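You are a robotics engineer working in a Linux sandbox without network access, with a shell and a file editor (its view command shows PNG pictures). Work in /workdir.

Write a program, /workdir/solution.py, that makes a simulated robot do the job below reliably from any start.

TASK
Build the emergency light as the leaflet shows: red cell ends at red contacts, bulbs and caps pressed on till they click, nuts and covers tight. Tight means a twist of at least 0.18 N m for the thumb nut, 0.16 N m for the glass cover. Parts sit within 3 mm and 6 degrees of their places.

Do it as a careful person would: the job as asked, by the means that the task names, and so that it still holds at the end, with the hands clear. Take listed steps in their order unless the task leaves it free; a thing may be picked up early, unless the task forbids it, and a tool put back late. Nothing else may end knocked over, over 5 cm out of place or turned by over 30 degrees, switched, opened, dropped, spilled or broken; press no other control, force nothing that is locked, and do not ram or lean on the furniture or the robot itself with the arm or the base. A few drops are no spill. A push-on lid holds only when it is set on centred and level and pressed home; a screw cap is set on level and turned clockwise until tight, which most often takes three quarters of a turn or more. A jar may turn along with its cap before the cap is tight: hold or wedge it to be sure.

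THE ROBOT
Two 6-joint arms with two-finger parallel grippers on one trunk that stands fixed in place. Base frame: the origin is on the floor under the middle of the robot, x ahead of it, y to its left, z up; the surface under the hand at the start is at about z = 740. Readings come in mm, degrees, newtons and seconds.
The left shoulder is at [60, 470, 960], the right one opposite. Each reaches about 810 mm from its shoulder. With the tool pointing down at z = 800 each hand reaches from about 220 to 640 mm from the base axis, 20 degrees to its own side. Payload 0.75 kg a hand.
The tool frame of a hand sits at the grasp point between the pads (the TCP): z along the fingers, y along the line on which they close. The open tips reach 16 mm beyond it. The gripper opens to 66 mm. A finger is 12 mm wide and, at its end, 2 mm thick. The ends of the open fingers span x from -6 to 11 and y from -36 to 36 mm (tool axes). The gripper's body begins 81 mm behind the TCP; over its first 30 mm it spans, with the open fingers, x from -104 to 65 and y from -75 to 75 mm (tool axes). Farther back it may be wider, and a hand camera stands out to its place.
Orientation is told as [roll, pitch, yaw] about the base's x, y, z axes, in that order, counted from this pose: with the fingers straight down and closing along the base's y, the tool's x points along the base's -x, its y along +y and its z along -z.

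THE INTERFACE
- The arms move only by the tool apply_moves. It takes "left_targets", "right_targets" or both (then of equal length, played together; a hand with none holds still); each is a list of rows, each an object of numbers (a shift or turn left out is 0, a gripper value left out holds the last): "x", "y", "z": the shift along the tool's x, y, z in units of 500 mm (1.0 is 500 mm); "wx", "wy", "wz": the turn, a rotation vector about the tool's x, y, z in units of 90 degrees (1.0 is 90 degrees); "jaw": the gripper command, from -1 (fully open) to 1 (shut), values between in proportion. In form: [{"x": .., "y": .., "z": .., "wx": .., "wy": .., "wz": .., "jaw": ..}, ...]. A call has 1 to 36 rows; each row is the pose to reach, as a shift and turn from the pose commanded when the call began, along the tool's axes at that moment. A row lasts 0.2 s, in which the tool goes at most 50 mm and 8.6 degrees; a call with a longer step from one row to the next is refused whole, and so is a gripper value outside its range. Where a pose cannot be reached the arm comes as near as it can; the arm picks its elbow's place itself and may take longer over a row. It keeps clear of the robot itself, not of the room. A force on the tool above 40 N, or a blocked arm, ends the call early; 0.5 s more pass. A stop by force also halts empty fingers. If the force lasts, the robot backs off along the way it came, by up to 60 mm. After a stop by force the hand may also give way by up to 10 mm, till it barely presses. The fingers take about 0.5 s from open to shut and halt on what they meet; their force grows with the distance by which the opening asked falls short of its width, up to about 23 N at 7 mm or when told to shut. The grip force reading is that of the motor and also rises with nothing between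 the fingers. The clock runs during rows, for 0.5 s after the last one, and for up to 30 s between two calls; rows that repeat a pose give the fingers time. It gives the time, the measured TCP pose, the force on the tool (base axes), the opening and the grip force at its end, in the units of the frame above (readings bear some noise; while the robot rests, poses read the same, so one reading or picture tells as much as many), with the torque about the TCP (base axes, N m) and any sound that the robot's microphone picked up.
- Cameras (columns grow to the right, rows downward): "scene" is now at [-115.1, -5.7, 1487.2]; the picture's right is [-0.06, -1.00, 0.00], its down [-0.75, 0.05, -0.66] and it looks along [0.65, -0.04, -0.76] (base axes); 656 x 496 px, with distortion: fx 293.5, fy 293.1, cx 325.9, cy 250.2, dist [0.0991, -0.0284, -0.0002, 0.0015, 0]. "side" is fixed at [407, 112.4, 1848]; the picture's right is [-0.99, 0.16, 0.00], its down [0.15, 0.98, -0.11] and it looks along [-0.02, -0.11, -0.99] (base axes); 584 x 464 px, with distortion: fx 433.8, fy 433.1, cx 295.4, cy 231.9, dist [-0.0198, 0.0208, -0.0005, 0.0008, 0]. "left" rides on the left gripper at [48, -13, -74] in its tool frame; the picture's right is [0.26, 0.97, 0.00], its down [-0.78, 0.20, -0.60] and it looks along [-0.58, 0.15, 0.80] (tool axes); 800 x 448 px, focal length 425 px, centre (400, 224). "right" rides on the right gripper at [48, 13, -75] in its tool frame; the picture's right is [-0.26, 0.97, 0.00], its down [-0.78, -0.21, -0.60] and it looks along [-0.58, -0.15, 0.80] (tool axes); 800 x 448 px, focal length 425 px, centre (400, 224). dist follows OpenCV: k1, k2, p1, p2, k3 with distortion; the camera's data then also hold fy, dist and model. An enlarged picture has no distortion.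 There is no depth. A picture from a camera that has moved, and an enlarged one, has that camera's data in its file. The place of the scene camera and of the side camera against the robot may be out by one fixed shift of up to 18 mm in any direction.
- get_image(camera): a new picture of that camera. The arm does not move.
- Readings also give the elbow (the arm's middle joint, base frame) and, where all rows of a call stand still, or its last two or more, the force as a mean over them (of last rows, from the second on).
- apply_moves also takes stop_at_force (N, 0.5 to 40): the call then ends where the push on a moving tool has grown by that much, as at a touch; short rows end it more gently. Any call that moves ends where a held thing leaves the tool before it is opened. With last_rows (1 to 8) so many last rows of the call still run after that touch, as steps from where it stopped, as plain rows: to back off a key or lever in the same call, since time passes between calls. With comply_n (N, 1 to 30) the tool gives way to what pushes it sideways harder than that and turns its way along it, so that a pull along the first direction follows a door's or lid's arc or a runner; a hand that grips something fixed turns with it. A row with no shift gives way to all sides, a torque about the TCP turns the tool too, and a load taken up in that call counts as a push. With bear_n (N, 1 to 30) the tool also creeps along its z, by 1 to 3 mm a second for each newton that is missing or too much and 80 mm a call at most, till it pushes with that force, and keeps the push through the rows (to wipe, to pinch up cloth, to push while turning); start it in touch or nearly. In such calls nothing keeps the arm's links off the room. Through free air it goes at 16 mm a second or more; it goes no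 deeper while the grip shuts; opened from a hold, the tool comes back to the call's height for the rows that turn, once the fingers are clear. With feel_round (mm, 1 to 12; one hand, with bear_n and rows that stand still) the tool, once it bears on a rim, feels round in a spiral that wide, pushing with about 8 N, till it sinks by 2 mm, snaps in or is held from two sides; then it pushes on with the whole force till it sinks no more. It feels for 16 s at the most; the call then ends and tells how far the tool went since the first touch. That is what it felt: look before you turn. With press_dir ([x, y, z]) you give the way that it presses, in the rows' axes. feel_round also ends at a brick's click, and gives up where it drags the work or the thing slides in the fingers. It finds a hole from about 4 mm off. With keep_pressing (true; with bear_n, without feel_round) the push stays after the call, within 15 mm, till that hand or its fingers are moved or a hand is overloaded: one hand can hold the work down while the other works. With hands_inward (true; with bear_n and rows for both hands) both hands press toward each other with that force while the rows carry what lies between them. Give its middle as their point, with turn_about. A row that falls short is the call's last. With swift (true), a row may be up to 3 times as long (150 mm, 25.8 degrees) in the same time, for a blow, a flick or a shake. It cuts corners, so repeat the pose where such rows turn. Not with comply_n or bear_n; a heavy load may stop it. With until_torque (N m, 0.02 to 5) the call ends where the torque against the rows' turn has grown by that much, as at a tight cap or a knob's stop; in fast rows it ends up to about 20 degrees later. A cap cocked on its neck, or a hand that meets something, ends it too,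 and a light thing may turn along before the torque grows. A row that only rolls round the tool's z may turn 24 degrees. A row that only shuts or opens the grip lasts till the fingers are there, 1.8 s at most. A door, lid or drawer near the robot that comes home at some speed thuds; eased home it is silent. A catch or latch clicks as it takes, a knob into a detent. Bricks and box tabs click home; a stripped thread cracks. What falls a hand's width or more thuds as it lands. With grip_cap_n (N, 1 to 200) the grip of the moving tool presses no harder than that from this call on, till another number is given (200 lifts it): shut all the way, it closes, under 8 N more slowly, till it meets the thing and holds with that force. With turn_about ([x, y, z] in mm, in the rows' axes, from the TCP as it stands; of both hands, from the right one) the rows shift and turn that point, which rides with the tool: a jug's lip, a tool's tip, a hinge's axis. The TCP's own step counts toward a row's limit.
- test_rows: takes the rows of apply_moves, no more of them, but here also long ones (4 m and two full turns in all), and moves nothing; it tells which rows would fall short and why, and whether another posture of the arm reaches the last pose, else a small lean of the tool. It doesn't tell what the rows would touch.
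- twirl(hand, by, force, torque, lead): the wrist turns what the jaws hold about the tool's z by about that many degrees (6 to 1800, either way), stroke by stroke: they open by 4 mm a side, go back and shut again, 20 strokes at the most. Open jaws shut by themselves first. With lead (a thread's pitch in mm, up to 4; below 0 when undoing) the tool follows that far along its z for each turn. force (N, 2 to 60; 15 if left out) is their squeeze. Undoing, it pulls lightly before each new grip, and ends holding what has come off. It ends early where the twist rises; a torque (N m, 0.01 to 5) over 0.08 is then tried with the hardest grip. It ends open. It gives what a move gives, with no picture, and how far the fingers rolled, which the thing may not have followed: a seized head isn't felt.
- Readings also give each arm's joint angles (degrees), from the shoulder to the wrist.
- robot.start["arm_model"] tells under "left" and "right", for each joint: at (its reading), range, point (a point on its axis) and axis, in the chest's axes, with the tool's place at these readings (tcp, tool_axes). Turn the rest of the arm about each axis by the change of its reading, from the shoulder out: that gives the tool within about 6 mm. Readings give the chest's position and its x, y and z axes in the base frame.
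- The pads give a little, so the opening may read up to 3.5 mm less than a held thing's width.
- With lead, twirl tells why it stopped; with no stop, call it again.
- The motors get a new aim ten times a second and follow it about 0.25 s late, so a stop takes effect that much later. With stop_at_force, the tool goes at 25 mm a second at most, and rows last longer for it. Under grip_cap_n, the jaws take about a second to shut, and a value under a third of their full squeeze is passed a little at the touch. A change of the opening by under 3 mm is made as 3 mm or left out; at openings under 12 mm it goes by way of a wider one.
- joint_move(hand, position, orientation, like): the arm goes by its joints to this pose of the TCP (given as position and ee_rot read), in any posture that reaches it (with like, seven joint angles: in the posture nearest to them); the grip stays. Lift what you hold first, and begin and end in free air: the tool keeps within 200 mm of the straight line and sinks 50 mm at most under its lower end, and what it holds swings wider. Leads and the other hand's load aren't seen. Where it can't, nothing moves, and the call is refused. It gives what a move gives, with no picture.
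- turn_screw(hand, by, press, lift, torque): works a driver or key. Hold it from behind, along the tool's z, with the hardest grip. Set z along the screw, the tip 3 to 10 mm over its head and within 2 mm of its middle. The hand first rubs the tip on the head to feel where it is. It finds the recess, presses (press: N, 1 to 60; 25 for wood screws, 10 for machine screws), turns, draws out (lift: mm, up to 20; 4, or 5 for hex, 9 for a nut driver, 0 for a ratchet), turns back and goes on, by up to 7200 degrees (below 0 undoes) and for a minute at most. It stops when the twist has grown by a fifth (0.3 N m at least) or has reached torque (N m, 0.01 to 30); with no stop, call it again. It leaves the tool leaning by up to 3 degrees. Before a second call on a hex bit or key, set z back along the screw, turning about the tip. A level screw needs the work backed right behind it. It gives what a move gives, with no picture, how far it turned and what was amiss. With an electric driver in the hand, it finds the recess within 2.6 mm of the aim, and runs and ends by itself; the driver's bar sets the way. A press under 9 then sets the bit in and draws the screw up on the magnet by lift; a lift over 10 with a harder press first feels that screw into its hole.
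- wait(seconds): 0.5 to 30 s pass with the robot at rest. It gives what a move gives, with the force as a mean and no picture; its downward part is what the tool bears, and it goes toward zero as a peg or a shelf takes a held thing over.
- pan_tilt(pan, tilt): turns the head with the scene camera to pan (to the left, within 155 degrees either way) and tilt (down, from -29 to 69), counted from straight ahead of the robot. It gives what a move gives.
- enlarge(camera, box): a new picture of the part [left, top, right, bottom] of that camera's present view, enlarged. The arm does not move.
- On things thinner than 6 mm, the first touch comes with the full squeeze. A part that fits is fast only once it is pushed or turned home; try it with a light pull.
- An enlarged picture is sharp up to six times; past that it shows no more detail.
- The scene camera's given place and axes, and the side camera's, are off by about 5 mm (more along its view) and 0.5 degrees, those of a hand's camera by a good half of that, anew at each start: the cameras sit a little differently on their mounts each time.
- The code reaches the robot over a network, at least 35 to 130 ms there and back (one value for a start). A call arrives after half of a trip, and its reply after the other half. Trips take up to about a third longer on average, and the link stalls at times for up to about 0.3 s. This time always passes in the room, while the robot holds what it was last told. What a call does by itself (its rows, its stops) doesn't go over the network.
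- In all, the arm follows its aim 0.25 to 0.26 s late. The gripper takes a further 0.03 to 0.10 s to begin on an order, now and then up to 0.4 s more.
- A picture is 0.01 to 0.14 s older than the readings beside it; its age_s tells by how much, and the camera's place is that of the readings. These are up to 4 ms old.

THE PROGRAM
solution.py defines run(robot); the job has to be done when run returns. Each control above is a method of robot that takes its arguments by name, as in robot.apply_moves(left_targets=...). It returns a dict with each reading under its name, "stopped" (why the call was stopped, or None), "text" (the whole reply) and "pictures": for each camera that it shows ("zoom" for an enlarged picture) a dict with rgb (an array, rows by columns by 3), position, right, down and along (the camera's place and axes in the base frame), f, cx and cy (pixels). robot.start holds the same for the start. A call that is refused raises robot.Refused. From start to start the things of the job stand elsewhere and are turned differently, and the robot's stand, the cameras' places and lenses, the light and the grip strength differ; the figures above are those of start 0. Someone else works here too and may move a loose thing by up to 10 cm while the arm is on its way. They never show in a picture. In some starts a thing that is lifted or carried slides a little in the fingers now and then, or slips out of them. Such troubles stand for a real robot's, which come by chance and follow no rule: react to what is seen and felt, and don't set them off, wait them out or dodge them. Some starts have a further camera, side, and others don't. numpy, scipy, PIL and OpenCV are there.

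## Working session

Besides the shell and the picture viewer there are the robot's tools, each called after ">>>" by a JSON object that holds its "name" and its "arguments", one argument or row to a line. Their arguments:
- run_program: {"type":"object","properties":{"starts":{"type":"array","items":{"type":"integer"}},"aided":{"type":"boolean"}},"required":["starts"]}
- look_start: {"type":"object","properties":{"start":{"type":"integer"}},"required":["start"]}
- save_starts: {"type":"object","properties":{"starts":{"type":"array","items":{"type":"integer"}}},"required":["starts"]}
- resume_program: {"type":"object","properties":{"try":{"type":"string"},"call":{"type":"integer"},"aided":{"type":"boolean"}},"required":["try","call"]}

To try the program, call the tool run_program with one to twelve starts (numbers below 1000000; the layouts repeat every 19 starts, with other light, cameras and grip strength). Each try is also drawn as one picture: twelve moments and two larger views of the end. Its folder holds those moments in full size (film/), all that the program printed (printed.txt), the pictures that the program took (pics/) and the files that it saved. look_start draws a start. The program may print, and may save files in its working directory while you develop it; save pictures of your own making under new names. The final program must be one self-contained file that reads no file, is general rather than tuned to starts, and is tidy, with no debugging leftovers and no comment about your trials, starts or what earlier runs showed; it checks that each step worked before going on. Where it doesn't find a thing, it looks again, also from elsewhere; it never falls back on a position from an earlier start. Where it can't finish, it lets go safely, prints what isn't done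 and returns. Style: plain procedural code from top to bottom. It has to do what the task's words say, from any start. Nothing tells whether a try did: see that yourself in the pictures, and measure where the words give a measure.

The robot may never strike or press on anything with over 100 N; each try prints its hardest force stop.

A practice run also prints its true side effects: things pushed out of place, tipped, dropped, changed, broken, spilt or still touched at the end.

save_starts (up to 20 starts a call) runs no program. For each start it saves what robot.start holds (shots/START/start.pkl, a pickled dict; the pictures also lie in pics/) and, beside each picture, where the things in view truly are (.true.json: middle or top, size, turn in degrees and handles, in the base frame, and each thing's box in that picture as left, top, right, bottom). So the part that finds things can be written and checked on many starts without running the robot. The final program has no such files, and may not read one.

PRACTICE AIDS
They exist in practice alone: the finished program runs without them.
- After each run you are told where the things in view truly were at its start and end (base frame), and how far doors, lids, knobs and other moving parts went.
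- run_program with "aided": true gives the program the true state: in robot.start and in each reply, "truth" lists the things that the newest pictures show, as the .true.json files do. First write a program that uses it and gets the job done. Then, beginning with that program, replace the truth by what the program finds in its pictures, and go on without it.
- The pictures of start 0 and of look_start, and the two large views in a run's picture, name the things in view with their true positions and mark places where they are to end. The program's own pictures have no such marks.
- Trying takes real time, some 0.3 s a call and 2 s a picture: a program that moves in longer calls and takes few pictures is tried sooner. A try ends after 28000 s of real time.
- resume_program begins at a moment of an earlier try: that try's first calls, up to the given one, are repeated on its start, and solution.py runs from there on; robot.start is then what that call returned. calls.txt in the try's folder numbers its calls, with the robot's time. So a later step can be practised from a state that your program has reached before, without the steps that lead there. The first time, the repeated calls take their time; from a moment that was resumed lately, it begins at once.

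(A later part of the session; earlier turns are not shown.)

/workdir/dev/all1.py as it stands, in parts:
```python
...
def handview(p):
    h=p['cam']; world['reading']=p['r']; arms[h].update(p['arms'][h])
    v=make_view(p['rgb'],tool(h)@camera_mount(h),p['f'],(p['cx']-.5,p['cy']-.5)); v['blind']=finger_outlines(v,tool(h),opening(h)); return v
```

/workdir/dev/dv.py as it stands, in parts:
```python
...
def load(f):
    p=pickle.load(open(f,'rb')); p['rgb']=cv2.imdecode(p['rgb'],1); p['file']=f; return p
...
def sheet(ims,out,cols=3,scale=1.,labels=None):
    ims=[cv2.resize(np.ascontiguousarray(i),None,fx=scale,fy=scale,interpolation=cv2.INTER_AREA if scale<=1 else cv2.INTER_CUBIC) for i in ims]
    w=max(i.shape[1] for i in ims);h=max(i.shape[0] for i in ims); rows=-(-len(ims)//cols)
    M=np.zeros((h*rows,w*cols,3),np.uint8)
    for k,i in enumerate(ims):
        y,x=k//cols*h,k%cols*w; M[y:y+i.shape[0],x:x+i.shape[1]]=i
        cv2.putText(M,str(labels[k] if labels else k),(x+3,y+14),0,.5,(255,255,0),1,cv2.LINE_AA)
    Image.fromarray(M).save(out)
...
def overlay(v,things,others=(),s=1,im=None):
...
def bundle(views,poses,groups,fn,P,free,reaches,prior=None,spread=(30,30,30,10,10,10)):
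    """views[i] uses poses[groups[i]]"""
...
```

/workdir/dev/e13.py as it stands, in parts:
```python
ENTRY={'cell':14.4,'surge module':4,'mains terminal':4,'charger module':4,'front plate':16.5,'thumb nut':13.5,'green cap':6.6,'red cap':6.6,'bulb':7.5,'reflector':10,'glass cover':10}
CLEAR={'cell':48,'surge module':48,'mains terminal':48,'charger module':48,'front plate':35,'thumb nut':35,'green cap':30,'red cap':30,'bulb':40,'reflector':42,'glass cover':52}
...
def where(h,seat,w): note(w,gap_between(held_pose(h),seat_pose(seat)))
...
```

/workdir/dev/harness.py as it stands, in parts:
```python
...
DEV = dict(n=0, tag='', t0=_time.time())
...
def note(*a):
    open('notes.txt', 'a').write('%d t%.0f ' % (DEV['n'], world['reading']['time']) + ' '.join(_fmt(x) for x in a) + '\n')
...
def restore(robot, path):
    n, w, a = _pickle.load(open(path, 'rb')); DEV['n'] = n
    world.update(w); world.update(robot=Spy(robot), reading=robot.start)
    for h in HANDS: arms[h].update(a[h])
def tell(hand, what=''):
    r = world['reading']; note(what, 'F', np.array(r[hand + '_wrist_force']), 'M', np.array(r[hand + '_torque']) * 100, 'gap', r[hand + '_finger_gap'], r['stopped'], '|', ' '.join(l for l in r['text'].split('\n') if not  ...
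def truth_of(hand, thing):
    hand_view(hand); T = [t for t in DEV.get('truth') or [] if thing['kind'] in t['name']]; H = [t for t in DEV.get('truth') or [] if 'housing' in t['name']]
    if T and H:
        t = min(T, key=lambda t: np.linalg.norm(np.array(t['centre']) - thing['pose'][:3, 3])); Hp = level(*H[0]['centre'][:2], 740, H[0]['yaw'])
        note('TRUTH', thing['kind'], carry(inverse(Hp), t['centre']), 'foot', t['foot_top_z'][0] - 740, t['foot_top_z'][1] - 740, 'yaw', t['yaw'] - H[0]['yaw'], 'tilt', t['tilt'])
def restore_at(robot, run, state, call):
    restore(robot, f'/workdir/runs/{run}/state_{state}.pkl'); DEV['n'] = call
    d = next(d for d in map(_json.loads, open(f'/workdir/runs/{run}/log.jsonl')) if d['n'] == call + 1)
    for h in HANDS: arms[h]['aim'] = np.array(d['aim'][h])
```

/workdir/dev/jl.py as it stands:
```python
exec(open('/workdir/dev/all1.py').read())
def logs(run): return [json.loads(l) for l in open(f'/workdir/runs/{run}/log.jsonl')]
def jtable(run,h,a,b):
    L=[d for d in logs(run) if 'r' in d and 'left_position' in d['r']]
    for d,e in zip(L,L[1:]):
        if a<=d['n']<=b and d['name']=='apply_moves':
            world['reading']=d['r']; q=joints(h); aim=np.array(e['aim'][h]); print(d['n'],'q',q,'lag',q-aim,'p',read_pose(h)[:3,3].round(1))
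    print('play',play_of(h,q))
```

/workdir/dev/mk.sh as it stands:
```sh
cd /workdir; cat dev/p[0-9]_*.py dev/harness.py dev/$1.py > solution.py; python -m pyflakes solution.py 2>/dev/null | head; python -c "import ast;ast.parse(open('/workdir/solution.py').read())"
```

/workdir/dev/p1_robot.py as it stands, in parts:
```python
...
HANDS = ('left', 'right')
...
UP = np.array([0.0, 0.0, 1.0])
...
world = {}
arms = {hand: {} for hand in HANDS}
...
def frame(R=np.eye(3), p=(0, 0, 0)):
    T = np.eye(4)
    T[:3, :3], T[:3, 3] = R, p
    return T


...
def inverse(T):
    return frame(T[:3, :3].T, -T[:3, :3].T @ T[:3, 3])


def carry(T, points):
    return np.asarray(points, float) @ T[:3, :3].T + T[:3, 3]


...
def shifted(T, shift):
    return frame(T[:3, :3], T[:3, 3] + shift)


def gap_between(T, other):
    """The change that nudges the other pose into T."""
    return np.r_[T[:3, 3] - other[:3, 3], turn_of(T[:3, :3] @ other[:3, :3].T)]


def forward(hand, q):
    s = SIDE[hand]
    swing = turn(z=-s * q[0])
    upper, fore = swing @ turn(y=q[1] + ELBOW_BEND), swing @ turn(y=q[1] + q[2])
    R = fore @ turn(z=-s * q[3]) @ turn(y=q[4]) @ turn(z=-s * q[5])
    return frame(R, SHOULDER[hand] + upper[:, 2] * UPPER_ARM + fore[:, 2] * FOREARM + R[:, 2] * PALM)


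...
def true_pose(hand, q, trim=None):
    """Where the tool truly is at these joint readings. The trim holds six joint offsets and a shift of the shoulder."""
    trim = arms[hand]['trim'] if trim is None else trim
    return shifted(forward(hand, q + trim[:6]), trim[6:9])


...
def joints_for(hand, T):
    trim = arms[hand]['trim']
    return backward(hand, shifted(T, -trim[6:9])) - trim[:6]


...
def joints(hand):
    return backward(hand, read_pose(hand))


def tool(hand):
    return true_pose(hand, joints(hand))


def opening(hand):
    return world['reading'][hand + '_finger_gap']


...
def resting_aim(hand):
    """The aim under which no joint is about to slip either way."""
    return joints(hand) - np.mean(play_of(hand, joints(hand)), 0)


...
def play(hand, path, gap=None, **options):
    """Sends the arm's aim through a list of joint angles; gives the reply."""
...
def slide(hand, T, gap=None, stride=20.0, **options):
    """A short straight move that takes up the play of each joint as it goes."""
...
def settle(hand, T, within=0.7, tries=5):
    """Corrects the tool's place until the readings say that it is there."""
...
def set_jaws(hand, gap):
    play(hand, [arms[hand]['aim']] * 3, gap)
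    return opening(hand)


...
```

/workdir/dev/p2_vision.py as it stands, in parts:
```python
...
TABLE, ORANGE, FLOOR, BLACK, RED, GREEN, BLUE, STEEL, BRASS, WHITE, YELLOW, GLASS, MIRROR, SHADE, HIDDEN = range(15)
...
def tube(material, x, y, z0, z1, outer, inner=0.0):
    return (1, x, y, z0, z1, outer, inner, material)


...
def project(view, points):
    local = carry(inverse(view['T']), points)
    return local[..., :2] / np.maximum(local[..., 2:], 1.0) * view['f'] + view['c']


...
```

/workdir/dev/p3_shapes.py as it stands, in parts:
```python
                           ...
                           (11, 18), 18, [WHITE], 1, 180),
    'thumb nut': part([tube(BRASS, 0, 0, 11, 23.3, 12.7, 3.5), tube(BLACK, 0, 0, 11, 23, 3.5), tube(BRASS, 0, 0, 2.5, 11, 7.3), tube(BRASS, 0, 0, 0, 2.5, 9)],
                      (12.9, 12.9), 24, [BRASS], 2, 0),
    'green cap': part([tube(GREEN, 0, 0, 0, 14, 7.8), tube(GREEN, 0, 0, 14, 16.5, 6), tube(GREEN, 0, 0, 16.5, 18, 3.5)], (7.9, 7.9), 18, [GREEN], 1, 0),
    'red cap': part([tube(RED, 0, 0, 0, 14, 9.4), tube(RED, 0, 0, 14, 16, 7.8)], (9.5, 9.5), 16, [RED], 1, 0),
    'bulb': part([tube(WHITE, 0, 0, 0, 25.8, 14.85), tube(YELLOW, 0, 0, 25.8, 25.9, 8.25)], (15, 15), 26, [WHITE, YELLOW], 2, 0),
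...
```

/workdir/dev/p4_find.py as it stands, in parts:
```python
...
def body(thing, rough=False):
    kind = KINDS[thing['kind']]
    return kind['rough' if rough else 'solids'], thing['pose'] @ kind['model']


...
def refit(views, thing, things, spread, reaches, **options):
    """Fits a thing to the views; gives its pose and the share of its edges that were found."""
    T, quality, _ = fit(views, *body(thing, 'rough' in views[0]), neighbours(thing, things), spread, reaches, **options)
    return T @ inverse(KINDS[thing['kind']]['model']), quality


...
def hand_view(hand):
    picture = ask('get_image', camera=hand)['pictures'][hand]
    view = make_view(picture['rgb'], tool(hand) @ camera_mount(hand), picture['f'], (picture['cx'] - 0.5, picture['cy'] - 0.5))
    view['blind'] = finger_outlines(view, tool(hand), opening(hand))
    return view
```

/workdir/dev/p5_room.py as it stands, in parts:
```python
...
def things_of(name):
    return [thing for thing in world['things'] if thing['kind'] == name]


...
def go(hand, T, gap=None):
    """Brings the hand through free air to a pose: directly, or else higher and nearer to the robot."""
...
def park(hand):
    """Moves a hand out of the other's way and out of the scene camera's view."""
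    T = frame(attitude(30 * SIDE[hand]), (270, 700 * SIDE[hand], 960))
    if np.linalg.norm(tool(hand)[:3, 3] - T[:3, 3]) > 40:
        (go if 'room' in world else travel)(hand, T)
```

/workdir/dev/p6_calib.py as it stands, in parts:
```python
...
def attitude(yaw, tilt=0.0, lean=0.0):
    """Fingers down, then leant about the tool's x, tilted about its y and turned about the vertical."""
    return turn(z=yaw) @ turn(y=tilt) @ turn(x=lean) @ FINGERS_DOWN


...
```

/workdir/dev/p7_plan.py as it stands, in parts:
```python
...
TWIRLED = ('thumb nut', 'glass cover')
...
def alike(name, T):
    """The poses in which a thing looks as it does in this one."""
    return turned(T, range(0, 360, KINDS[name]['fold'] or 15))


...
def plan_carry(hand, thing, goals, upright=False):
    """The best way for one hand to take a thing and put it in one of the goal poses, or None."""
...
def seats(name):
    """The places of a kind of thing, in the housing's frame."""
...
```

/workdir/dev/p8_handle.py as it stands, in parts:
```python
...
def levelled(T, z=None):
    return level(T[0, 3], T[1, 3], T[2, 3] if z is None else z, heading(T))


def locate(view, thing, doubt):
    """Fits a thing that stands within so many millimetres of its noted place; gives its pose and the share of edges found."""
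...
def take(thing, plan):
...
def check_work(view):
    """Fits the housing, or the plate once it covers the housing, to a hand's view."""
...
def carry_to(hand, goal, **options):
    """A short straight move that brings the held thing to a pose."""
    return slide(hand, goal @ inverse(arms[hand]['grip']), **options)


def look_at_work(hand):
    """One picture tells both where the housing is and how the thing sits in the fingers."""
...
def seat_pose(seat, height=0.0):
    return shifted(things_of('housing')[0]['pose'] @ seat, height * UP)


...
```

```bash
cd /workdir; python - <<'E'
exec(open('dev/jl.py').read())
for d in logs('022_start18'):
    if (354<=d['n']<=361 or 381<=d['n']<=398) and 'right_position' in d['r']:
        r=d['r']; world['reading']=r; print(d['n'],d['name'][:5],r['time'],np.delete(r['right_joint angles'],2),joints('right')[:5],r['right_position'],r['right_wrist_force'],r['right_torque'])
print(d['r']['text'][:100]); print([x for x in logs('022_start18') if x['n']==382][0]['r'].keys())
E
```

```text
355 apply 677.0 [53.5 58.7 36.9 -1.9 83.   4.2] [53.52 58.49 37.23 -1.92 82.81] [416.4, 0.9, 836.6] [12.3, 16.3, -0.3] [-0.28, 0.18, 0.0]
356 apply 679.2 [53.5 58.7 37.2 -1.6 82.8  4.2] [53.52 58.62 37.28 -1.61 82.71] [415.5, 1.4, 835.0] [12.3, 17.0, 0.3] [-0.25, 0.23, 0.01]
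357 apply 681.4 [53.5 58.6 36.8 -1.7 83.2  4.2] [53.55 58.59 36.89 -1.71 83.15] [415.6, 1.5, 837.4] [-13.6, -17.3, -2.1] [0.28, -0.12, -0.02]
358 apply 683.6 [53.5 58.7 37.  -1.9 83.   4.2] [53.54 58.62 37.12 -1.92 82.9 ] [416.2, 0.9, 835.9] [12.2, 16.8, -0.2] [-0.22, 0.24, -0.02]
359 apply 685.8 [53.5 58.6 36.6 -1.7 83.1  4.2] [53.5  58.68 36.47 -1.63 83.16] [416.6, 2.5, 838.6] [7.4, 10.6, 0.7] [-0.04, 0.04, 0.03]
360 apply 688.0 [53.5 58.6 35.6 -1.8 84.3  4.2] [53.56 58.54 35.8  -1.82 84.19] [416.3, 1.9, 843.6] [-4.1, -6.4, 0.3] [-0.1, 0.11, 0.0]
361 apply 689.4 [53.6 58.6 38.9 -1.8 81.2  4.2] [53.59 58.76 38.68 -1.81 81.29] [414.8, 0.6, 826.3] [-1.1, -1.2, 9.1] [0.11, -0.05, -0.02]
381 apply 727.5 [53.6 58.8 38.9 -1.6 81.6 23. ] [53.64 58.7  39.   -1.57 81.44] [412.7, -0.0, 825.2] [-5.9, -8.4, 0.5] [-0.08, -0.24, 0.2]
382 wait 728.6 [53.6 58.8 38.9 -1.6 81.6 23. ] [53.64 58.71 39.01 -1.57 81.43] [412.7, -0.0, 825.1] [-7.7, -8.9, 0.4] [-0.04, -0.23, 0.18]
383 apply 729.4 [53.6 58.8 39.2 -1.6 81.2 26.4] [53.63 58.8  39.18 -1.58 81.11] [412.9, -0.0, 823.2] [7.9, 9.4, 1.2] [-0.03, 0.41, 0.28]
384 wait 730.4 [53.6 58.8 39.2 -1.6 81.1 26.4] [53.63 58.8  39.18 -1.58 81.11] [412.9, -0.0, 823.2] [7.2, 8.9, 1.2] [-0.08, 0.4, 0.32]
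385 apply 731.2 [53.6 58.8 39.2 -1.6 81.1 30.3] [53.63 58.82 39.16 -1.6  81.09] [413.0, 0.1, 823.1] [10.1, 11.4, 0.5] [-0.01, 0.39, 0.27]
386 wait 732.3 [53.6 58.8 39.2 -1.6 81.1 30.4] [53.63 58.82 39.16 -1.6  81.09] [413.0, 0.1, 823.1] [9.4, 10.6, 0.7] [-0.05, 0.42, 0.31]
388 apply 733.2 [53.6 58.8 39.3 -1.5 81.1 33.7] [53.63 58.69 39.43 -1.49 80.94] [412.5, 0.1, 823.1] [-3.3, -4.0, 0.4] [0.32, -0.12, 0.36]
389 wait 734.3 [53.7 58.8 39.2 -1.5 81.1 34.1] [53.67 58.78 39.25 -1.58 81.09] [412.5, 0.1, 823.1] [4.0, 4.3, -0.9] [0.25, 0.38, 0.31]
390 apply 735.2 [53.7 58.6 39.4 -1.6 81.  38.1] [53.68 58.61 39.54 -1.62 80.94] [412.3, -0.1, 823.3] [-10.4, -16.6, -0.9] [0.26, -0.15, 0.36]
391 wait 736.4 [53.7 58.8 39.1 -1.6 81.3 38.2] [53.7  58.71 39.3  -1.7  81.15] [412.4, -0.1, 823.6] [-15.0, -21.6, -0.4] [0.36, -0.18, 0.34]
392 apply 737.2 [53.7 58.8 39.2 -1.8 81.  40.6] [53.72 58.79 39.29 -1.85 80.86] [413.2, 0.4, 822.8] [12.2, 14.3, -0.1] [-0.1, 0.35, 0.66]
393 wait 738.3 [53.7 58.8 39.2 -1.8 81.  40.7] [53.72 58.79 39.29 -1.85 80.86] [413.2, 0.4, 822.8] [12.0, 15.3, -0.4] [-0.1, 0.37, 0.67]
395 apply 739.2 [53.8 58.9 39.1 -1.8 81.5 44.2] [53.81 58.87 39.12 -1.85 81.42] [411.6, -0.2, 822.9] [-16.4, -24.3, 0.4] [0.23, -0.16, 0.67]
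396 wait 740.3 [53.8 58.9 39.  -1.8 81.5 44.3] [53.82 58.9  39.05 -1.85 81.46] [411.6, -0.1, 822.9] [-12.3, -15.0, -0.6] [0.21, -0.1, 0.69]
397 apply 741.1 [53.8 58.9 39.1 -1.9 81.3 47.8] [53.79 58.94 39.02 -1.9  81.28] [412.3, 0.2, 822.7] [15.0, 18.9, 3.5] [-0.19, 0.31, 0.78]
398 wait 742.1 [53.8 58.9 39.1 -1.9 81.2 47.8] [53.79 58.94 39.01 -1.9  81.29] [412.3, 0.2, 822.7] [14.8, 17.8, 1.1] [-0.21, 0.28, 0.71]
taken
dict_keys(['stopped', 'text', 'time', 'left_position', 'left_ee_rot', 'left_wrist_force', 'left_mean force', 'left_torque', 'left_finger_gap', 'left_gripper_force', 'left_joint angles', 'left_elbow', 'right_position', 'right_ee_rot', 'right_wrist_force', 'right_mean force', 'right_torque', 'right_finger_gap', 'right_gripper_force', 'right_joint angles', 'right_elbow', 'chest position', 'chest axes', 'head pan, tilt'])
```

```bash
cd /workdir; cat > dev/t24.py <<'E'
exec(open('dev/jl.py').read())
def jac(h,q):
    T=forward(h,q); return np.array([gap_between(forward(h,q+1e-3*e),T)/1e-3 for e in np.eye(6)]).T*np.r_[[np.degrees(1)/1000]*3,1,1,1][:,None]
for run in ['019_start18','020_start18','015_start0','016_start0','018_start0']:
  for h in HANDS:
    L=[d for d in logs(run) if 'r' in d and 'left_position' in d['r']]; X=[];Y=[];Q=[]
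    for d,e in zip(L,L[1:]):
        if d['name']=='apply_moves' and h+'_targets' in d['kw'] and not d['r']['stopped'] and 'bear_n' not in d['kw']:
            world['reading']=d['r']; q=joints(h); lag=q-np.array(e['aim'][h])
            if q[2]<50 or abs(lag).max()>4: continue
            X.append(lag); Y.append(jac(h,q).T@np.r_[d['r'][h+'_wrist_force'],d['r'][h+'_torque']]); Q.append(q)
    if len(X)<12: continue
    X,Y,Q=map(np.array,(X,Y,Q)); o=''
    for j in range(6):
        el=np.sin(np.radians(Q[:,1]+Q[:,2])); sh=np.sin(np.radians(Q[:,1]+11.2))
        A=np.c_[Y[:,j],np.ones(len(X))] if j not in(1,2) else np.c_[Y[:,j],el,sh] if j==1 else np.c_[Y[:,j],el]
        c=np.linalg.lstsq(A,X[:,j],rcond=None)[0]; o+=' | q%d '%j+' '.join('%.2f'%x for x in c)+' r%.2f T%.2f'%((A@c-X[:,j]).std(),Y[:,j].std())
    print(run,h,len(X),o)
E
python dev/t24.py
```

```text
019_start18 left 94  | q0 0.07 -0.05 r0.24 T0.41 | q1 0.15 1.04 0.03 r0.62 T2.10 | q2 0.12 0.34 r0.31 T2.99 | q3 0.18 0.02 r0.31 T0.17 | q4 -0.03 0.08 r0.32 T2.01 | q5 0.20 -0.00 r0.34 T0.06
019_start18 right 39  | q0 0.06 -0.05 r0.17 T0.63 | q1 0.23 1.18 -0.19 r0.54 T1.89 | q2 0.11 0.38 r0.27 T2.98 | q3 -0.18 0.24 r0.44 T0.15 | q4 -0.04 0.13 r0.26 T1.78 | q5 -0.60 -0.21 r0.42 T0.06
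020_start18 left 46  | q0 0.04 0.04 r0.13 T0.23 | q1 0.20 0.46 0.76 r0.19 T0.89 | q2 0.09 0.48 r0.12 T1.35 | q3 -0.13 -0.05 r0.11 T0.11 | q4 -0.11 -0.02 r0.14 T0.62 | q5 4.02 -0.03 r0.27 T0.05
015_start0 right 14  | q0 0.05 -0.06 r0.19 T0.78 | q1 -0.00 1.47 -0.42 r0.61 T1.09 | q2 0.10 0.34 r0.41 T3.39 | q3 0.50 0.08 r0.31 T0.31 | q4 -0.03 0.08 r0.34 T2.09 | q5 5.08 -0.15 r0.51 T0.06
```

```bash
cd /workdir; python - <<'E'
import pickle
s=pickle.load(open('shots/0/start.pkl','rb'))
print([j['range'] for j in s['arm_model']['left']['joints']] if 'joints' in s['arm_model']['left'] else s['arm_model']['left'].keys())
E
cat > dev/e17.py <<'E'
exec(open('/workdir/dev/e14.py').read().split('def run(')[0])
STIFF=np.array([1.4,1.4,1.4,.175,.175,.175])
def pushing_aim(hand,force):
    q=joints(hand); point=arms[hand]['grip'][:3,3]
    lever=np.array([carry(true_pose(hand,q+.1*e),point)[2]-carry(true_pose(hand,q),point)[2] for e in np.eye(6)])/.1
    return resting_aim(hand)-force*np.degrees(lever)/1000/STIFF
def run(robot):
    restore(robot,'/workdir/runs/019_start18/state_nut.pkl')
    for name,i in (('green cap',0),('red cap',0),('bulb',0),('bulb',1)):
        seat=seats(name)[i]; H=things_of('housing')[0]; G=H['pose']@seat
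        P=[(plan_carry(h,t,alike(name,G),name in TWIRLED),t) for h in HANDS for t in things_of(name) if 'seat' not in t]; P=[p for p in P if p[0]]
        plan,t=min(P,key=lambda p:p[0]['cost']); h=plan['hand']; seat=inverse(H['pose'])@plan['goal']; DEV['tag']=name
        park([o for o in HANDS if o!=h][0])
        note('=====',name,h,plan['cost'],np.degrees(np.arccos(-plan['grip'][2,2])),joints_for(h,plan['goal']@plan['grip']))
        take(t,plan); e=ENTRY[name]
        go(h,seat_pose(seat,CLEAR[name])@inverse(arms[h]['grip'])); look_at_work(h)
        carry_to(h,seat_pose(seat,e+4)); where(h,seat,'low'); look_at_work(h)
        carry_to(h,seat_pose(seat,e+2)); where(h,seat,'lower')
        carry_to(h,seat_pose(seat,0),stride=6); where(h,seat,'in'); tell(h)
        rest=resting_aim(h); aims=[pushing_aim(h,f) for f in (4,8,12,16,20,24,28)]
        for f,a in zip((4,8,12,16,20,24,28),aims):
            a0=arms[h]['aim']; r=play(h,[(a0+a)/2,a,a,a]); where(h,seat,f'push {f}'); note(joints(h)-a,np.array(r[h+'_mean force']),r.get('heard'),r['stopped'],opening(h))
            if r.get('heard') or r['stopped']: break
        a0=arms[h]['aim']; play(h,[a0+(rest-a0)*s for s in (.25,.5,.75,1,1)]); where(h,seat,'rest')
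        set_jaws(h,plan['width']+6)
        arms[h]['held']=None; t.update(seat=seat,pose=H['pose']@seat)
        slide(h,shifted(tool(h),45*UP)); truth_of(h,t); v=hand_view(h); check_work(v)
        note('seen',*[f(x) for f,x in zip((lambda p:gap_between(p,t['pose']),float),refit([v],t,world['things'],(4,4,6,5,5,5),(12,8,5,3)))])
E
sh dev/mk.sh e17
```

```text
dict_keys(['at', 'range', 'point', 'axis', 'slides', 'tcp', 'tool_axes'])
```

>>> {"name": "resume_program", "arguments": {
  "try": "019_start18",
  "call": 168,
  "aided": true
}}

```text
start 18: the program crashed; ended at 420 s after 4 calls; force stops 0; side effects: none; picture: runs/023_start18/film.png
truly, at the start (base frame, mm): emergency light housing middle [416.0, 54.0, 770.0], turned -90.0 degrees; battery cell middle [545.0, 459.0, 749.0], turned 68.0 degrees; battery cell middle [362.0, 373.0, 754.0], turned 7.0 degrees; battery cell middle [367.0, 331.0, 754.0], turned 7.0 degrees; battery cell middle [500.0, 269.0, 749.0], turned -3.0 degrees; charger module middle [418.0, 572.0, 754.0], turned -123.0 degrees; mains terminal middle [255.0, 505.0, 749.0], turned -12.0 degrees; surge module middle [572.0, 292.0, 752.0], turned -92.0 degrees; front plate middle [244.0, 114.0, 765.0], turned -87.0 degrees; spot reflector middle [531.0, 128.0, 757.0], turned -38.0 degrees; spot reflector middle [444.0, -235.0, 757.0], turned 27.0 degrees; thumb nut middle [296.0, 298.0, 752.0], turned -19.0 degrees; spot bulb middle [340.0, -135.0, 753.0], turned -73.0 degrees; glass cover middle [477.0, -155.0, 760.0], turned 109.0 degrees; thumb nut middle [220.0, 381.0, 752.0], turned -62.0 degrees; spot bulb middle [396.0, -159.0, 753.0], turned 90.0 degrees
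truly, at the end (base frame, mm): emergency light housing middle [416.0, 55.0, 770.0], turned -89.0 degrees; battery cell middle [545.0, 459.0, 749.0], turned 68.0 degrees; battery cell middle [362.0, 373.0, 754.0], turned 7.0 degrees; battery cell middle [367.0, 331.0, 754.0], turned 7.0 degrees; battery cell middle [500.0, 269.0, 749.0], turned -3.0 degrees; front plate middle [416.0, 53.0, 797.0], turned -89.0 degrees; spot reflector middle [531.0, 128.0, 757.0], turned -38.0 degrees; spot reflector middle [444.0, -235.0, 757.0], turned 27.0 degrees; thumb nut middle [414.0, 185.0, 805.0], turned 74.0 degrees; spot bulb middle [340.0, -135.0, 753.0], turned -73.0 degrees; glass cover middle [477.0, -155.0, 760.0], turned 109.0 degrees; thumb nut middle [220.0, 381.0, 752.0], turned -62.0 degrees; spot bulb middle [396.0, -159.0, 753.0], turned 90.0 degrees; glass cover middle [526.0, -275.0, 760.0], turned 14.0 degrees; button cap middle [291.0, -65.0, 748.0], turned 99.0 degrees; pilot cap middle [314.0, -242.0, 748.0], turned -5.0 degrees
Traceback (most recent call last):
  File "solution.py", line 1200, in run
    take(t,plan); e=ENTRY[name]
    ~~~~^^^^^^^^
  File "solution.py", line 1070, in take
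    raise Trouble(f'the {name} is not where it was')
<run_path>.Trouble: the green cap is not where it was
```

```bash
cd /workdir; cat runs/023_start18/notes.txt | grep -vE "above|down|settled|closed|lifted" | cut -c1-200
```

```text
170 t416 ===== green cap right 4.16 16.00 [55.4 58.7 40.6 -0.3 62.7 -9.5]
172 t420 hover green cap 0.49 [-0.6 -0.7 -0.0 0.0 0.0 0.0]
```

```bash
cd /workdir; python - <<'E'
exec(open('dev/all1.py').read())
s=pickle.load(open('shots/0/start.pkl','rb')); print(s['arm_model']['left']['range'])
n,W,A=pickle.load(open('runs/019_start18/state_plate.pkl','rb')); world.update(W)
ims=[]
for f,name,i in (('023_start18/p0172','green cap',0),('019_start18/p0178','green cap',None),('019_start18/p0200','red cap',0),('020_start18/p0143','thumb nut',0),('020_start18/p0149','thumb nut',None),('020_start18/p0153','thumb nut',None)):
    f=[g for g in sorted(glob.glob('runs/'+f[:-4]+'*.pkl')) if int(g[-8:-4])>=int(f[-4:])][0]
    p=load(f); v=handview(p); h=p['cam']
    if i is None: t=dict(kind=name,pose=tool(h)@arms[h]['grip']); t['pose'],q=refit([v],t,[],(2,2,1,1.5,1.5,1.5),(14,9,5,3))
    else:
        t=dict(min(things_of(name),key=lambda t:np.linalg.norm(t['pose'][:3,3]-tool(h)[:3,3]))); t['pose'],q=locate(v,t,10)
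    u=project(v,carry(t['pose'],(0,0,10))).astype(int); print(f,q)
    im=overlay(v,[body(t)],s=3); r=70*3; ims.append(im[max(u[1]*3-r,0):u[1]*3+r,u[0]*3-r:u[0]*3+r])
sheet(ims,'v/a.png',3)
E
```

```text
[[-175.0, 175.0], [-104.0, 70.0], [0.0, 0.0], [2.0, 178.0], [-175.0, 175.0], [-105.0, 126.0], [-175.0, 175.0]]
runs/023_start18/p0172.pkl 0.7586206896551724
runs/019_start18/p0178.pkl 0.2692307692307692
runs/019_start18/p0201.pkl 0.7575757575757576
runs/020_start18/p0143.pkl 0.6363636363636364
runs/020_start18/p0149.pkl 0.6065573770491803
runs/020_start18/p0153.pkl 0.20967741935483872
```

View /workdir/v/a.png

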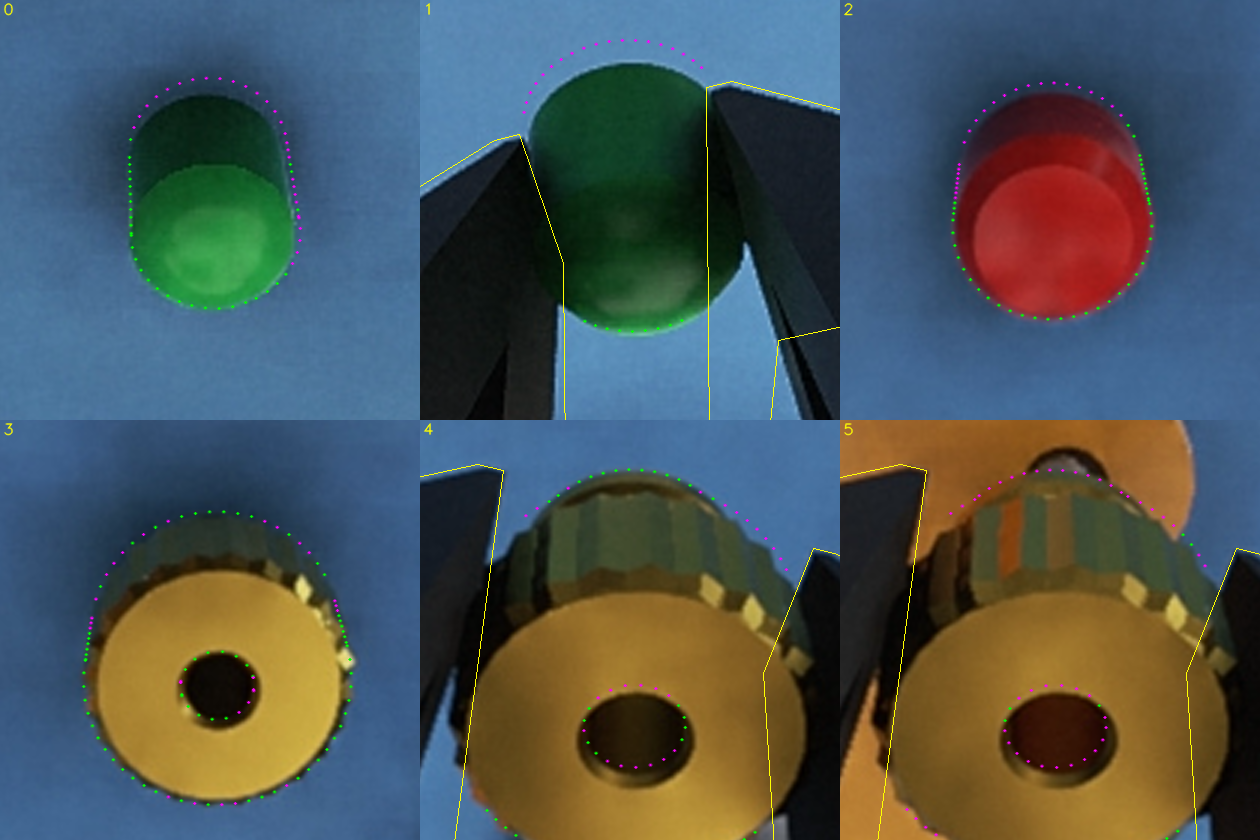

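```bash
cd /workdir; cat > dev/t25.py <<'E'
exec(open('dev/all1.py').read())
n,W,A=pickle.load(open('runs/019_start18/state_plate.pkl','rb')); world.update(W)
def gather(files,name):
    V,poses=[],{}
    for f,inhand in files:
        p=load('runs/'+f+'.pkl'); v=handview(p); h=p['cam']
        if inhand: T=tool(h)@arms[h]['grip']
        else:
            t=dict(min(things_of(name),key=lambda t:np.linalg.norm(t['pose'][:3,3]-tool(h)[:3,3]))); T,q=locate(v,t,6); T=levelled(T,740)
        poses[len(V)]=T; V.append(v)
    return V,poses
def cap(m): return lambda P: np.array([tube(m,0,0,0,P['h1'],P['r']),tube(m,0,0,P['h1'],P['h2'],P['r2'])]+([tube(m,0,0,P['h2'],P['h3'],P['r3'])] if 'h3' in P else []),float)
nut=lambda P: np.array([tube(BRASS,0,0,P['h0'],P['h1'],P['r'],P['ri']),tube(BRASS,0,0,P['h1'],24,P['r2'],P['ri']),tube(BLACK,0,0,11,23.9,P['ri']),tube(BRASS,0,0,P['hf'],P['h0'],7.3),tube(BRASS,0,0,0,P['hf'],P['rf'])],float)
ims=[]
for name,files,fn,P,free in (
  ('green cap',[('023_start18/p0172',0),('019_start18/p0172',0),('019_start18/p0178',1),('019_start18/p0181',1)],cap(GREEN),dict(r=7.5,h1=12.5,r2=5.5,h2=15,r3=3,h3=16.5),['r','h1','r2','h2']),
  ('red cap',[('019_start18/p0201',0),('019_start18/p0211',1)],cap(RED),dict(r=9.2,h1=12.5,r2=7.5,h2=15.5),['r','h1','r2','h2']),
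  ('thumb nut',[('020_start18/p0143',0),('020_start18/p0149',1),('019_start18/p0148',1),('019_start18/p0143',0)],nut,dict(h0=12,h1=22.5,r=12.7,r2=11.8,ri=3.8,hf=2.5,rf=9),['h0','h1','r','r2','ri','rf'])):
    V,poses=gather(files,name)
    P,poses=bundle(V,poses,list(range(len(V))),fn,P,free,(10,7,5,3,3),spread=(3,3,.05,.05,.05,.01))
    for k,v in enumerate(V[:3]):
        u=project(v,carry(poses[k],(0,0,10))).astype(int); im=overlay(v,[(fn(P),poses[k])],s=2); r=160; ims.append(im[max(u[1]*2-r,0):u[1]*2+r,u[0]*2-r:u[0]*2+r])
sheet(ims,'v/a.png',4)
E
ls runs/019_start18/p02[01]*; python dev/t25.py
```

```text
runs/019_start18/p0201.pkl
runs/019_start18/p0211.pkl
runs/019_start18/p0213.pkl
runs/019_start18/p0215.pkl
10 mad 0.260; 7 mad 0.236; 5 mad 0.234; 3 mad 0.252; 3 mad 0.262; 
r=7.53, h1=12.55?, r2=5.69?, h2=15.25?
10 mad 0.274; 7 mad 0.202; 5 mad 0.156; 3 mad 0.126; 3 mad 0.148; 
r=9.48, h1=11.75?, r2=8.99?, h2=12.74?
10 mad 0.624; 7 mad 0.572; 5 mad 0.467; 3 mad 0.423; 3 mad 0.424; 
h0=12.98?, h1=23.26?, r=12.53, r2=11.95, ri=3.49, rf=8.88
```

View /workdir/v/a.png

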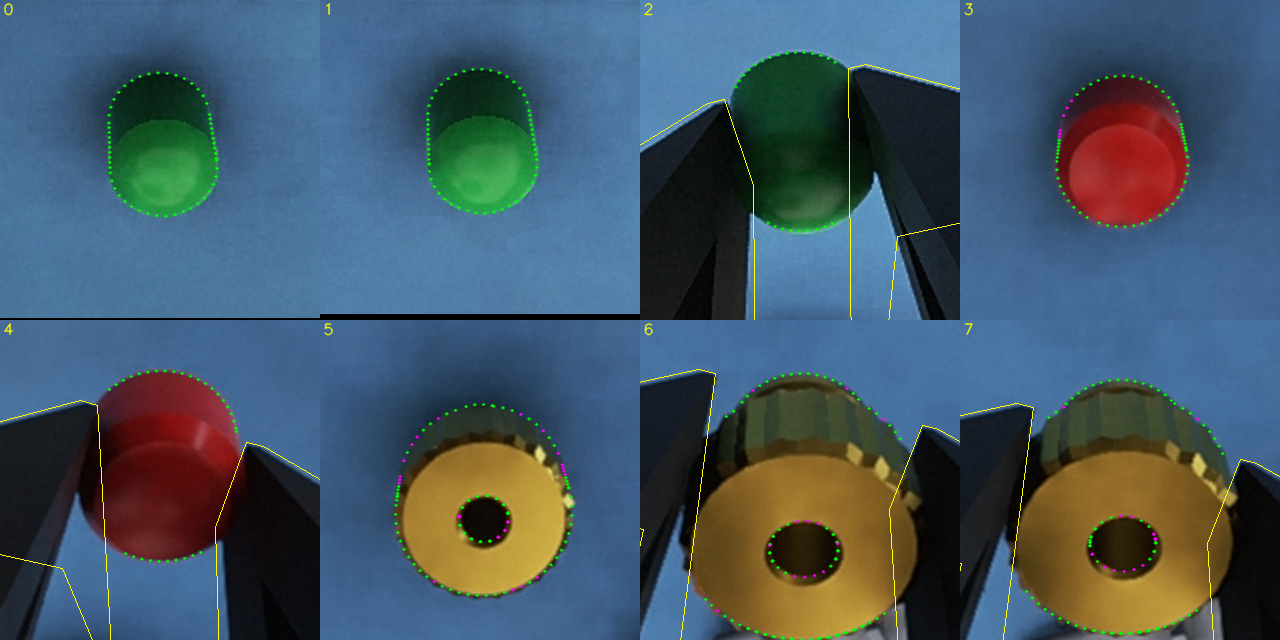

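```bash
cd /workdir; python - <<'E'
p='dev/p3_shapes.py'; s=open(p).read()
s=s.replace("tube(BRASS, 0, 0, 11, 23.3, 12.7, 3.5), tube(BLACK, 0, 0, 11, 23, 3.5), tube(BRASS, 0, 0, 2.5, 11, 7.3), tube(BRASS, 0, 0, 0, 2.5, 9)],\n                      (12.9, 12.9)","tube(BRASS, 0, 0, 13, 23.5, 12.55, 3.7), tube(BLACK, 0, 0, 13, 23.4, 3.7), tube(BRASS, 0, 0, 2.5, 13, 7.3), tube(BRASS, 0, 0, 0, 2.5, 8.9)],\n                      (12.8, 12.8)")
s=s.replace("tube(GREEN, 0, 0, 0, 14, 7.8), tube(GREEN, 0, 0, 14, 16.5, 6), tube(GREEN, 0, 0, 16.5, 18, 3.5)], (7.9, 7.9), 18","tube(GREEN, 0, 0, 0, 12.5, 7.5), tube(GREEN, 0, 0, 12.5, 15.2, 5.7), tube(GREEN, 0, 0, 15.2, 16.5, 3)], (7.5, 7.5), 17")
s=s.replace("tube(RED, 0, 0, 0, 14, 9.4), tube(RED, 0, 0, 14, 16, 7.8)], (9.5, 9.5), 16","tube(RED, 0, 0, 0, 11.8, 9.5), tube(RED, 0, 0, 11.8, 14.8, 7.5)], (9.5, 9.5), 15")
open(p,'w').write(s)
E
sh dev/mk.sh e17
```

```text
(no output)
```

>>> {"name": "resume_program", "arguments": {
  "try": "019_start18",
  "call": 168,
  "aided": true
}}

```text
start 18: the program crashed; ended at 502 s after 70 calls; force stops 2, the hardest at 46 N; side effects: em spot1 is still touched; picture: runs/024_start18/film.png
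truly, at the start (base frame, mm): emergency light housing middle [416.0, 54.0, 770.0], turned -90.0 degrees; battery cell middle [545.0, 459.0, 749.0], turned 68.0 degrees; battery cell middle [362.0, 373.0, 754.0], turned 7.0 degrees; battery cell middle [367.0, 331.0, 754.0], turned 7.0 degrees; battery cell middle [500.0, 269.0, 749.0], turned -3.0 degrees; charger module middle [418.0, 572.0, 754.0], turned -123.0 degrees; mains terminal middle [255.0, 505.0, 749.0], turned -12.0 degrees; surge module middle [572.0, 292.0, 752.0], turned -92.0 degrees; front plate middle [244.0, 114.0, 765.0], turned -87.0 degrees; spot reflector middle [531.0, 128.0, 757.0], turned -38.0 degrees; spot reflector middle [444.0, -235.0, 757.0], turned 27.0 degrees; thumb nut middle [296.0, 298.0, 752.0], turned -19.0 degrees; spot bulb middle [340.0, -135.0, 753.0], turned -73.0 degrees; glass cover middle [477.0, -155.0, 760.0], turned 109.0 degrees; thumb nut middle [220.0, 381.0, 752.0], turned -62.0 degrees; spot bulb middle [396.0, -159.0, 753.0], turned 90.0 degrees
truly, at the end (base frame, mm): emergency light housing middle [415.0, 55.0, 770.0], turned -89.0 degrees; battery cell middle [545.0, 459.0, 749.0], turned 68.0 degrees; battery cell middle [362.0, 373.0, 754.0], turned 7.0 degrees; battery cell middle [367.0, 331.0, 754.0], turned 7.0 degrees; battery cell middle [500.0, 269.0, 749.0], turned -3.0 degrees; front plate middle [414.0, 56.0, 797.0], turned -89.0 degrees; spot reflector middle [531.0, 128.0, 757.0], turned -38.0 degrees; spot reflector middle [444.0, -235.0, 757.0], turned 27.0 degrees; thumb nut middle [413.0, 185.0, 805.0], turned 74.0 degrees; spot bulb middle [413.0, 119.0, 802.0], turned -56.0 degrees; glass cover middle [477.0, -155.0, 760.0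], turned 109.0 degrees; thumb nut middle [220.0, 381.0, 752.0], turned -62.0 degrees; spot bulb middle [396.0, -159.0, 753.0], turned 90.0 degrees; glass cover middle [526.0, -275.0, 760.0], turned 14.0 degrees; button cap middle [398.0, 56.0, 812.0], turned 113.0 degrees; pilot cap middle [431.0, 56.0, 813.0], turned 32.0 degrees
Traceback (most recent call last):
  File "solution.py", line 1207, in run
    a0=arms[h]['aim']; r=play(h,[(a0+a)/2,a,a,a]); where(h,seat,f'push {f}'); note(joints(h)-a,np.array(r[h+'_mean force']),r.get('heard'),r['stopped'],opening(h))
                                                                                                        ~^^^^^^^^^^^^^^^^^
KeyError: 'left_mean force'
```

```bash
cd /workdir; cat runs/024_start18/notes.txt | grep -vE "above|down|settled|closed|lifted" | cut -c1-200
```

```text
170 t416 ===== green cap right 4.16 16.00 [55.4 58.7 40.6 -0.3 62.7 -9.5]
172 t420 hover green cap 0.92 [1.1 -0.8 0.0 0.0 0.0 -0.0]
177 t425 in hand 0.00 [0.0 0.0 0.0 0.0 -0.0 -0.0]
177 t425 route 2 24
180 t429 work 0.92 [0.2 0.6 -0.6 -0.0 0.1 -0.1]
180 t429 in hand 0.00 [-0.0 -0.0 -0.0 -0.0 0.0 0.0]
181 t430 low [0.7 -1.4 6.1 -0.2 0.1 -0.1]
182 t430 work 0.91 [0.1 0.1 0.0 -0.0 0.1 0.0]
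182 t430 in hand 0.00 [0.0 0.0 0.0 -0.0 -0.0 0.0]
183 t431 lower [0.1 1.3 11.5 0.2 -0.0 0.1]
184 t433 in [1.9 3.4 3.6 0.4 -0.4 0.3]
184 t433  F [2.4 3.5 8.8] M [-29.0 29.0 2.0] gap 14.60 None | 
185 t434 push 4 [0.6 1.8 3.6 -0.2 0.3 0.4]
185 t434 [-0.0 0.1 -1.8 0.3 0.3 -0.1] [-8.3 -11.9 9.1] None None 14.60
186 t435 push 8 [-1.7 -2.6 -3.5 -1.5 1.0 0.5]
186 t435 [-0.1 -1.3 -2.5 0.3 -0.3 -0.2] [5.8 8.9 20.5] None None 14.60
187 t437 push 12 [-1.9 -3.4 -1.2 -1.7 1.1 0.5]
187 t437 [-0.1 -3.1 -4.1 0.4 -0.7 -0.2] [0.3 0.8 29.2] None stopped in row 4 (right hand): the force on the tool passed its limit at 40 N (the readings are from after the stop); the commanded pose is 
188 t438 rest [0.2 0.6 -2.0 -0.4 0.1 0.5]
192 t441 work 0.94 [0.5 1.9 -0.8 -0.2 0.1 -0.2]
192 t441 seen [0.0 0.0 0.0 0.0 0.0 0.0] 0.00
194 t450 ===== red cap left 2.38 0.00 [50.8 45.5 64.9 -0.2 68.9 0.6]
194 t450 route 3 23.48
198 t459 hover red cap 0.85 [1.0 -0.4 -0.1 0.0 -0.0 0.0]
206 t467 in hand 0.86 [-0.1 0.2 0.0 -0.0 -0.0 -0.0]
208 t469 work 0.80 [1.0 -0.1 0.7 0.2 0.1 0.2]
208 t469 in hand 0.76 [-0.0 -0.0 0.0 -0.0 -0.0 -0.0]
209 t470 low [-0.8 -0.5 10.4 -0.3 0.1 -0.2]
210 t470 work 0.72 [-0.8 -0.1 0.9 -0.4 0.2 -0.3]
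210 t470 in hand 0.00 [0.0 0.0 0.0 -0.0 -0.0 -0.0]
211 t471 lower [-1.4 0.2 7.2 0.1 0.1 -0.3]
212 t473 in [0.1 0.1 0.1 -0.2 -0.1 -0.3]
212 t473  F [5.3 -6.3 7.0] M [32.0 15.0 -2.0] gap 18.00 None | stops so far: 1, the hardest at 40 N
213 t474 push 4 [0.3 -0.1 -1.2 -0.4 -0.2 -0.3]
213 t474 [-0.0 -0.3 -0.1 0.1 -0.5 -0.1] [11.0 -12.5 12.2] snap None 18.00
214 t476 rest [-0.9 0.0 -0.9 -0.3 0.0 -0.4]
218 t478 work 0.86 [-0.8 0.6 -0.7 0.3 -0.1 0.2]
218 t478 seen [0.1 -0.2 -1.1 0.0 0.0 0.0] 0.84
218 t478 ===== bulb left 3.95 24.00 [45.1 27.3 104.0 -0.6 24.3 -4.7]
220 t482 hover bulb 0.86 [0.4 0.3 -0.1 -0.0 -0.0 0.0]
227 t489 in hand 0.70 [-1.0 0.1 0.1 0.1 0.3 -0.0]
227 t489 route 2 14.12
230 t493 work 0.88 [-0.1 -0.2 0.2 0.1 -0.0 0.1]
230 t493 in hand 0.81 [0.1 0.1 -0.2 -0.0 0.2 0.0]
231 t494 low [-0.0 1.1 10.3 -0.1 -0.0 -0.0]
232 t494 work 0.86 [0.1 -0.4 0.2 -0.1 -0.1 0.1]
232 t494 in hand 0.83 [0.0 -0.1 -0.0 0.0 0.2 -0.0]
233 t495 lower [-0.4 0.1 8.4 0.1 0.0 0.1]
234 t497 in [-0.4 -0.1 0.4 -0.1 -0.1 -0.4]
234 t497  F [1.7 -2.2 6.7] M [29.0 24.0 -3.0] gap 28.50 None | stops so far: 1, the hardest at 40 N
235 t498 push 4 [-1.0 0.5 0.3 -0.2 0.2 -0.4]
235 t498 [-0.1 -0.5 -0.5 0.6 -1.8 -0.6] [8.9 -8.5 8.1] None None 28.50
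236 t499 push 8 [-2.4 1.9 -0.3 0.4 0.4 -0.9]
236 t499 [-0.1 -1.9 -1.4 0.6 -3.1 -1.1] [10.4 -9.6 15.4] None None 28.50
237 t501 push 12 [-6.9 6.2 -4.0 1.6 1.7 -0.7]
237 t501 [-0.0 -3.2 -2.3 0.3 -3.6 -0.6] [13.6 -12.2 23.7] None None 28.20
238 t502 push 16 [-7.0 6.2 -3.6 1.8 1.8 -0.8]
```

```bash
cd /workdir; python - <<'E'
exec(open('dev/jl.py').read())
for run in ('019_start18','024_start18','018_start0','017_start0','016_start0'):
  for d in logs(run):
    if 'r' in d and (d['r'].get('heard') or 'heard' in d['r']['text']): print(run,d['n'],d['tag'],d['name'],{k:v for k,v in d['kw'].items() if 'targ' not in k},d['r'].get('heard'),[l for l in d['r']['text'].split('\n') if 'heard' in l])
print([d for d in logs('024_start18') if d['n']==187][0]['r']['text'])
E
```

```text
019_start18 222 red cap apply_moves {'bear_n': 25, 'press_dir': [0.018926675561201256, 0.0011937611618081006, 0.9998201617723507], 'feel_round': 4} snap ['heard: snap']
019_start18 248 bulb apply_moves {'bear_n': 25, 'press_dir': [0.43069316316192213, -0.04990437226376984, 0.9011176132084739], 'feel_round': 4} snap ['heard: snap']
019_start18 277 bulb apply_moves {'bear_n': 25, 'press_dir': [0.08129118233491604, 0.04416764783163448, 0.9957112847405177], 'feel_round': 4} snap ['heard: snap']
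024_start18 213 red cap apply_moves {} snap ['heard: snap']
time: 436.9
left_position: [270.3, 701.3, 960.5]
left_ee_rot: [0.5, -0.1, 24.3]
left_wrist_force: [-2.0, -2.0, -1.8]
left_mean force: [3.3, 2.97, -0.94]
left_torque: [0.22, -0.31, 0.01]
left_finger_gap: 66.0
left_gripper_force: 0.0
left_joint angles: [-47.5, -5.5, 0.0, 115.8, -0.4, 69.5, -23.1]
left_elbow: [81.0, 492.0, 1264.0]
right_position: [427.0, 59.5, 824.3]
right_ee_rot: [-3.0, -15.6, 65.7]
right_wrist_force: [-13.0, -20.4, -0.3]
right_mean force: [0.35, 0.79, 29.21]
right_torque: [0.25, -0.15, 0.01]
right_finger_gap: 14.6
right_gripper_force: 27.4
right_joint angles: [55.3, 61.3, 0.0, 35.4, -0.2, 67.4, -9.9]
right_elbow: [225.9, -230.0, 1052.0]
right joints allow a turn about the tool's z of: [180.0, -160.0]
chest position: [-0.0, -0.0, 959.9]
chest axes: [[1.0, 0.0, 0.0], [0.0, 1.0, 0.0], [0.0, 0.0, 1.0]]
head pan, tilt: [8.4, 53.5]
stops so far: 1, the hardest at 40 N
stopped in row 4 (right hand): the force on the tool passed its limit at 40 N (the readings are from after the stop); the commanded pose is now the measured one
```

```bash
cd /workdir; cat > dev/e18.py <<'E'
exec(open('/workdir/dev/e14.py').read().split('def run(')[0])
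def run(robot):
    restore_at(robot,'024_start18','',0) if 0 else restore(robot,'/workdir/runs/019_start18/state_cap.pkl')
    H=things_of('housing')[0]; t=things_of('green cap')[0]; h='left'
    top=carry(t['pose'],(0,0,16.5)); R=attitude(-50,-8); T=frame(R,top-R@(2.5,0,16)); note(joints_for(h,T))
    go(h,shifted(T,25*UP),0); check_work(hand_view(h)); top=carry(t['pose'],(0,0,16.5)); T=frame(R,top-R@(2.5,0,16))
    slide(h,shifted(T,4*UP),0); settle(h,shifted(T,4*UP),.7,3); slide(h,T); note('touch',gap_between(tool(h),T)); tell(h)
    base=resting_aim(h); q=joints(h)
    J=np.array([(carry(true_pose(h,q+.1*e),(2.5,0,16))-carry(true_pose(h,q),(2.5,0,16)))/.1 for e in np.eye(6)])*np.degrees(1)/1000; note('J',J.T*1000)
    def at(d):
        a0=arms[h]['aim']; a=base+d; r=play(h,[(a0+a)/2,a,a,a,a]); F=np.array(r.get(h+'_mean force',r[h+'_wrist_force']))
        note('d',np.array(d,float),'lag',joints(h)-a,'F',F,'tau',J@F,'M',np.array(r[h+'_torque'])*100,'p',gap_between(tool(h),T)[:3],r.get('heard'),(r['stopped'] or '')[:20])
    K=np.array([.75,4.6,3.96,1.36,.646,.18])
    for f in (5,10,15,20,25): at(-f*J[:,2]/K)
    d=-18*J[:,2]/K
    for j,s in ((4,1),(4,-1),(0,1.5),(0,-1.5),(2,.6),(2,-.6),(3,.8),(3,-.8)):
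        at(d); at(d+s*np.eye(6)[j])
    at(0*d)
E
sh dev/mk.sh e18
```

```text
(no output)
```

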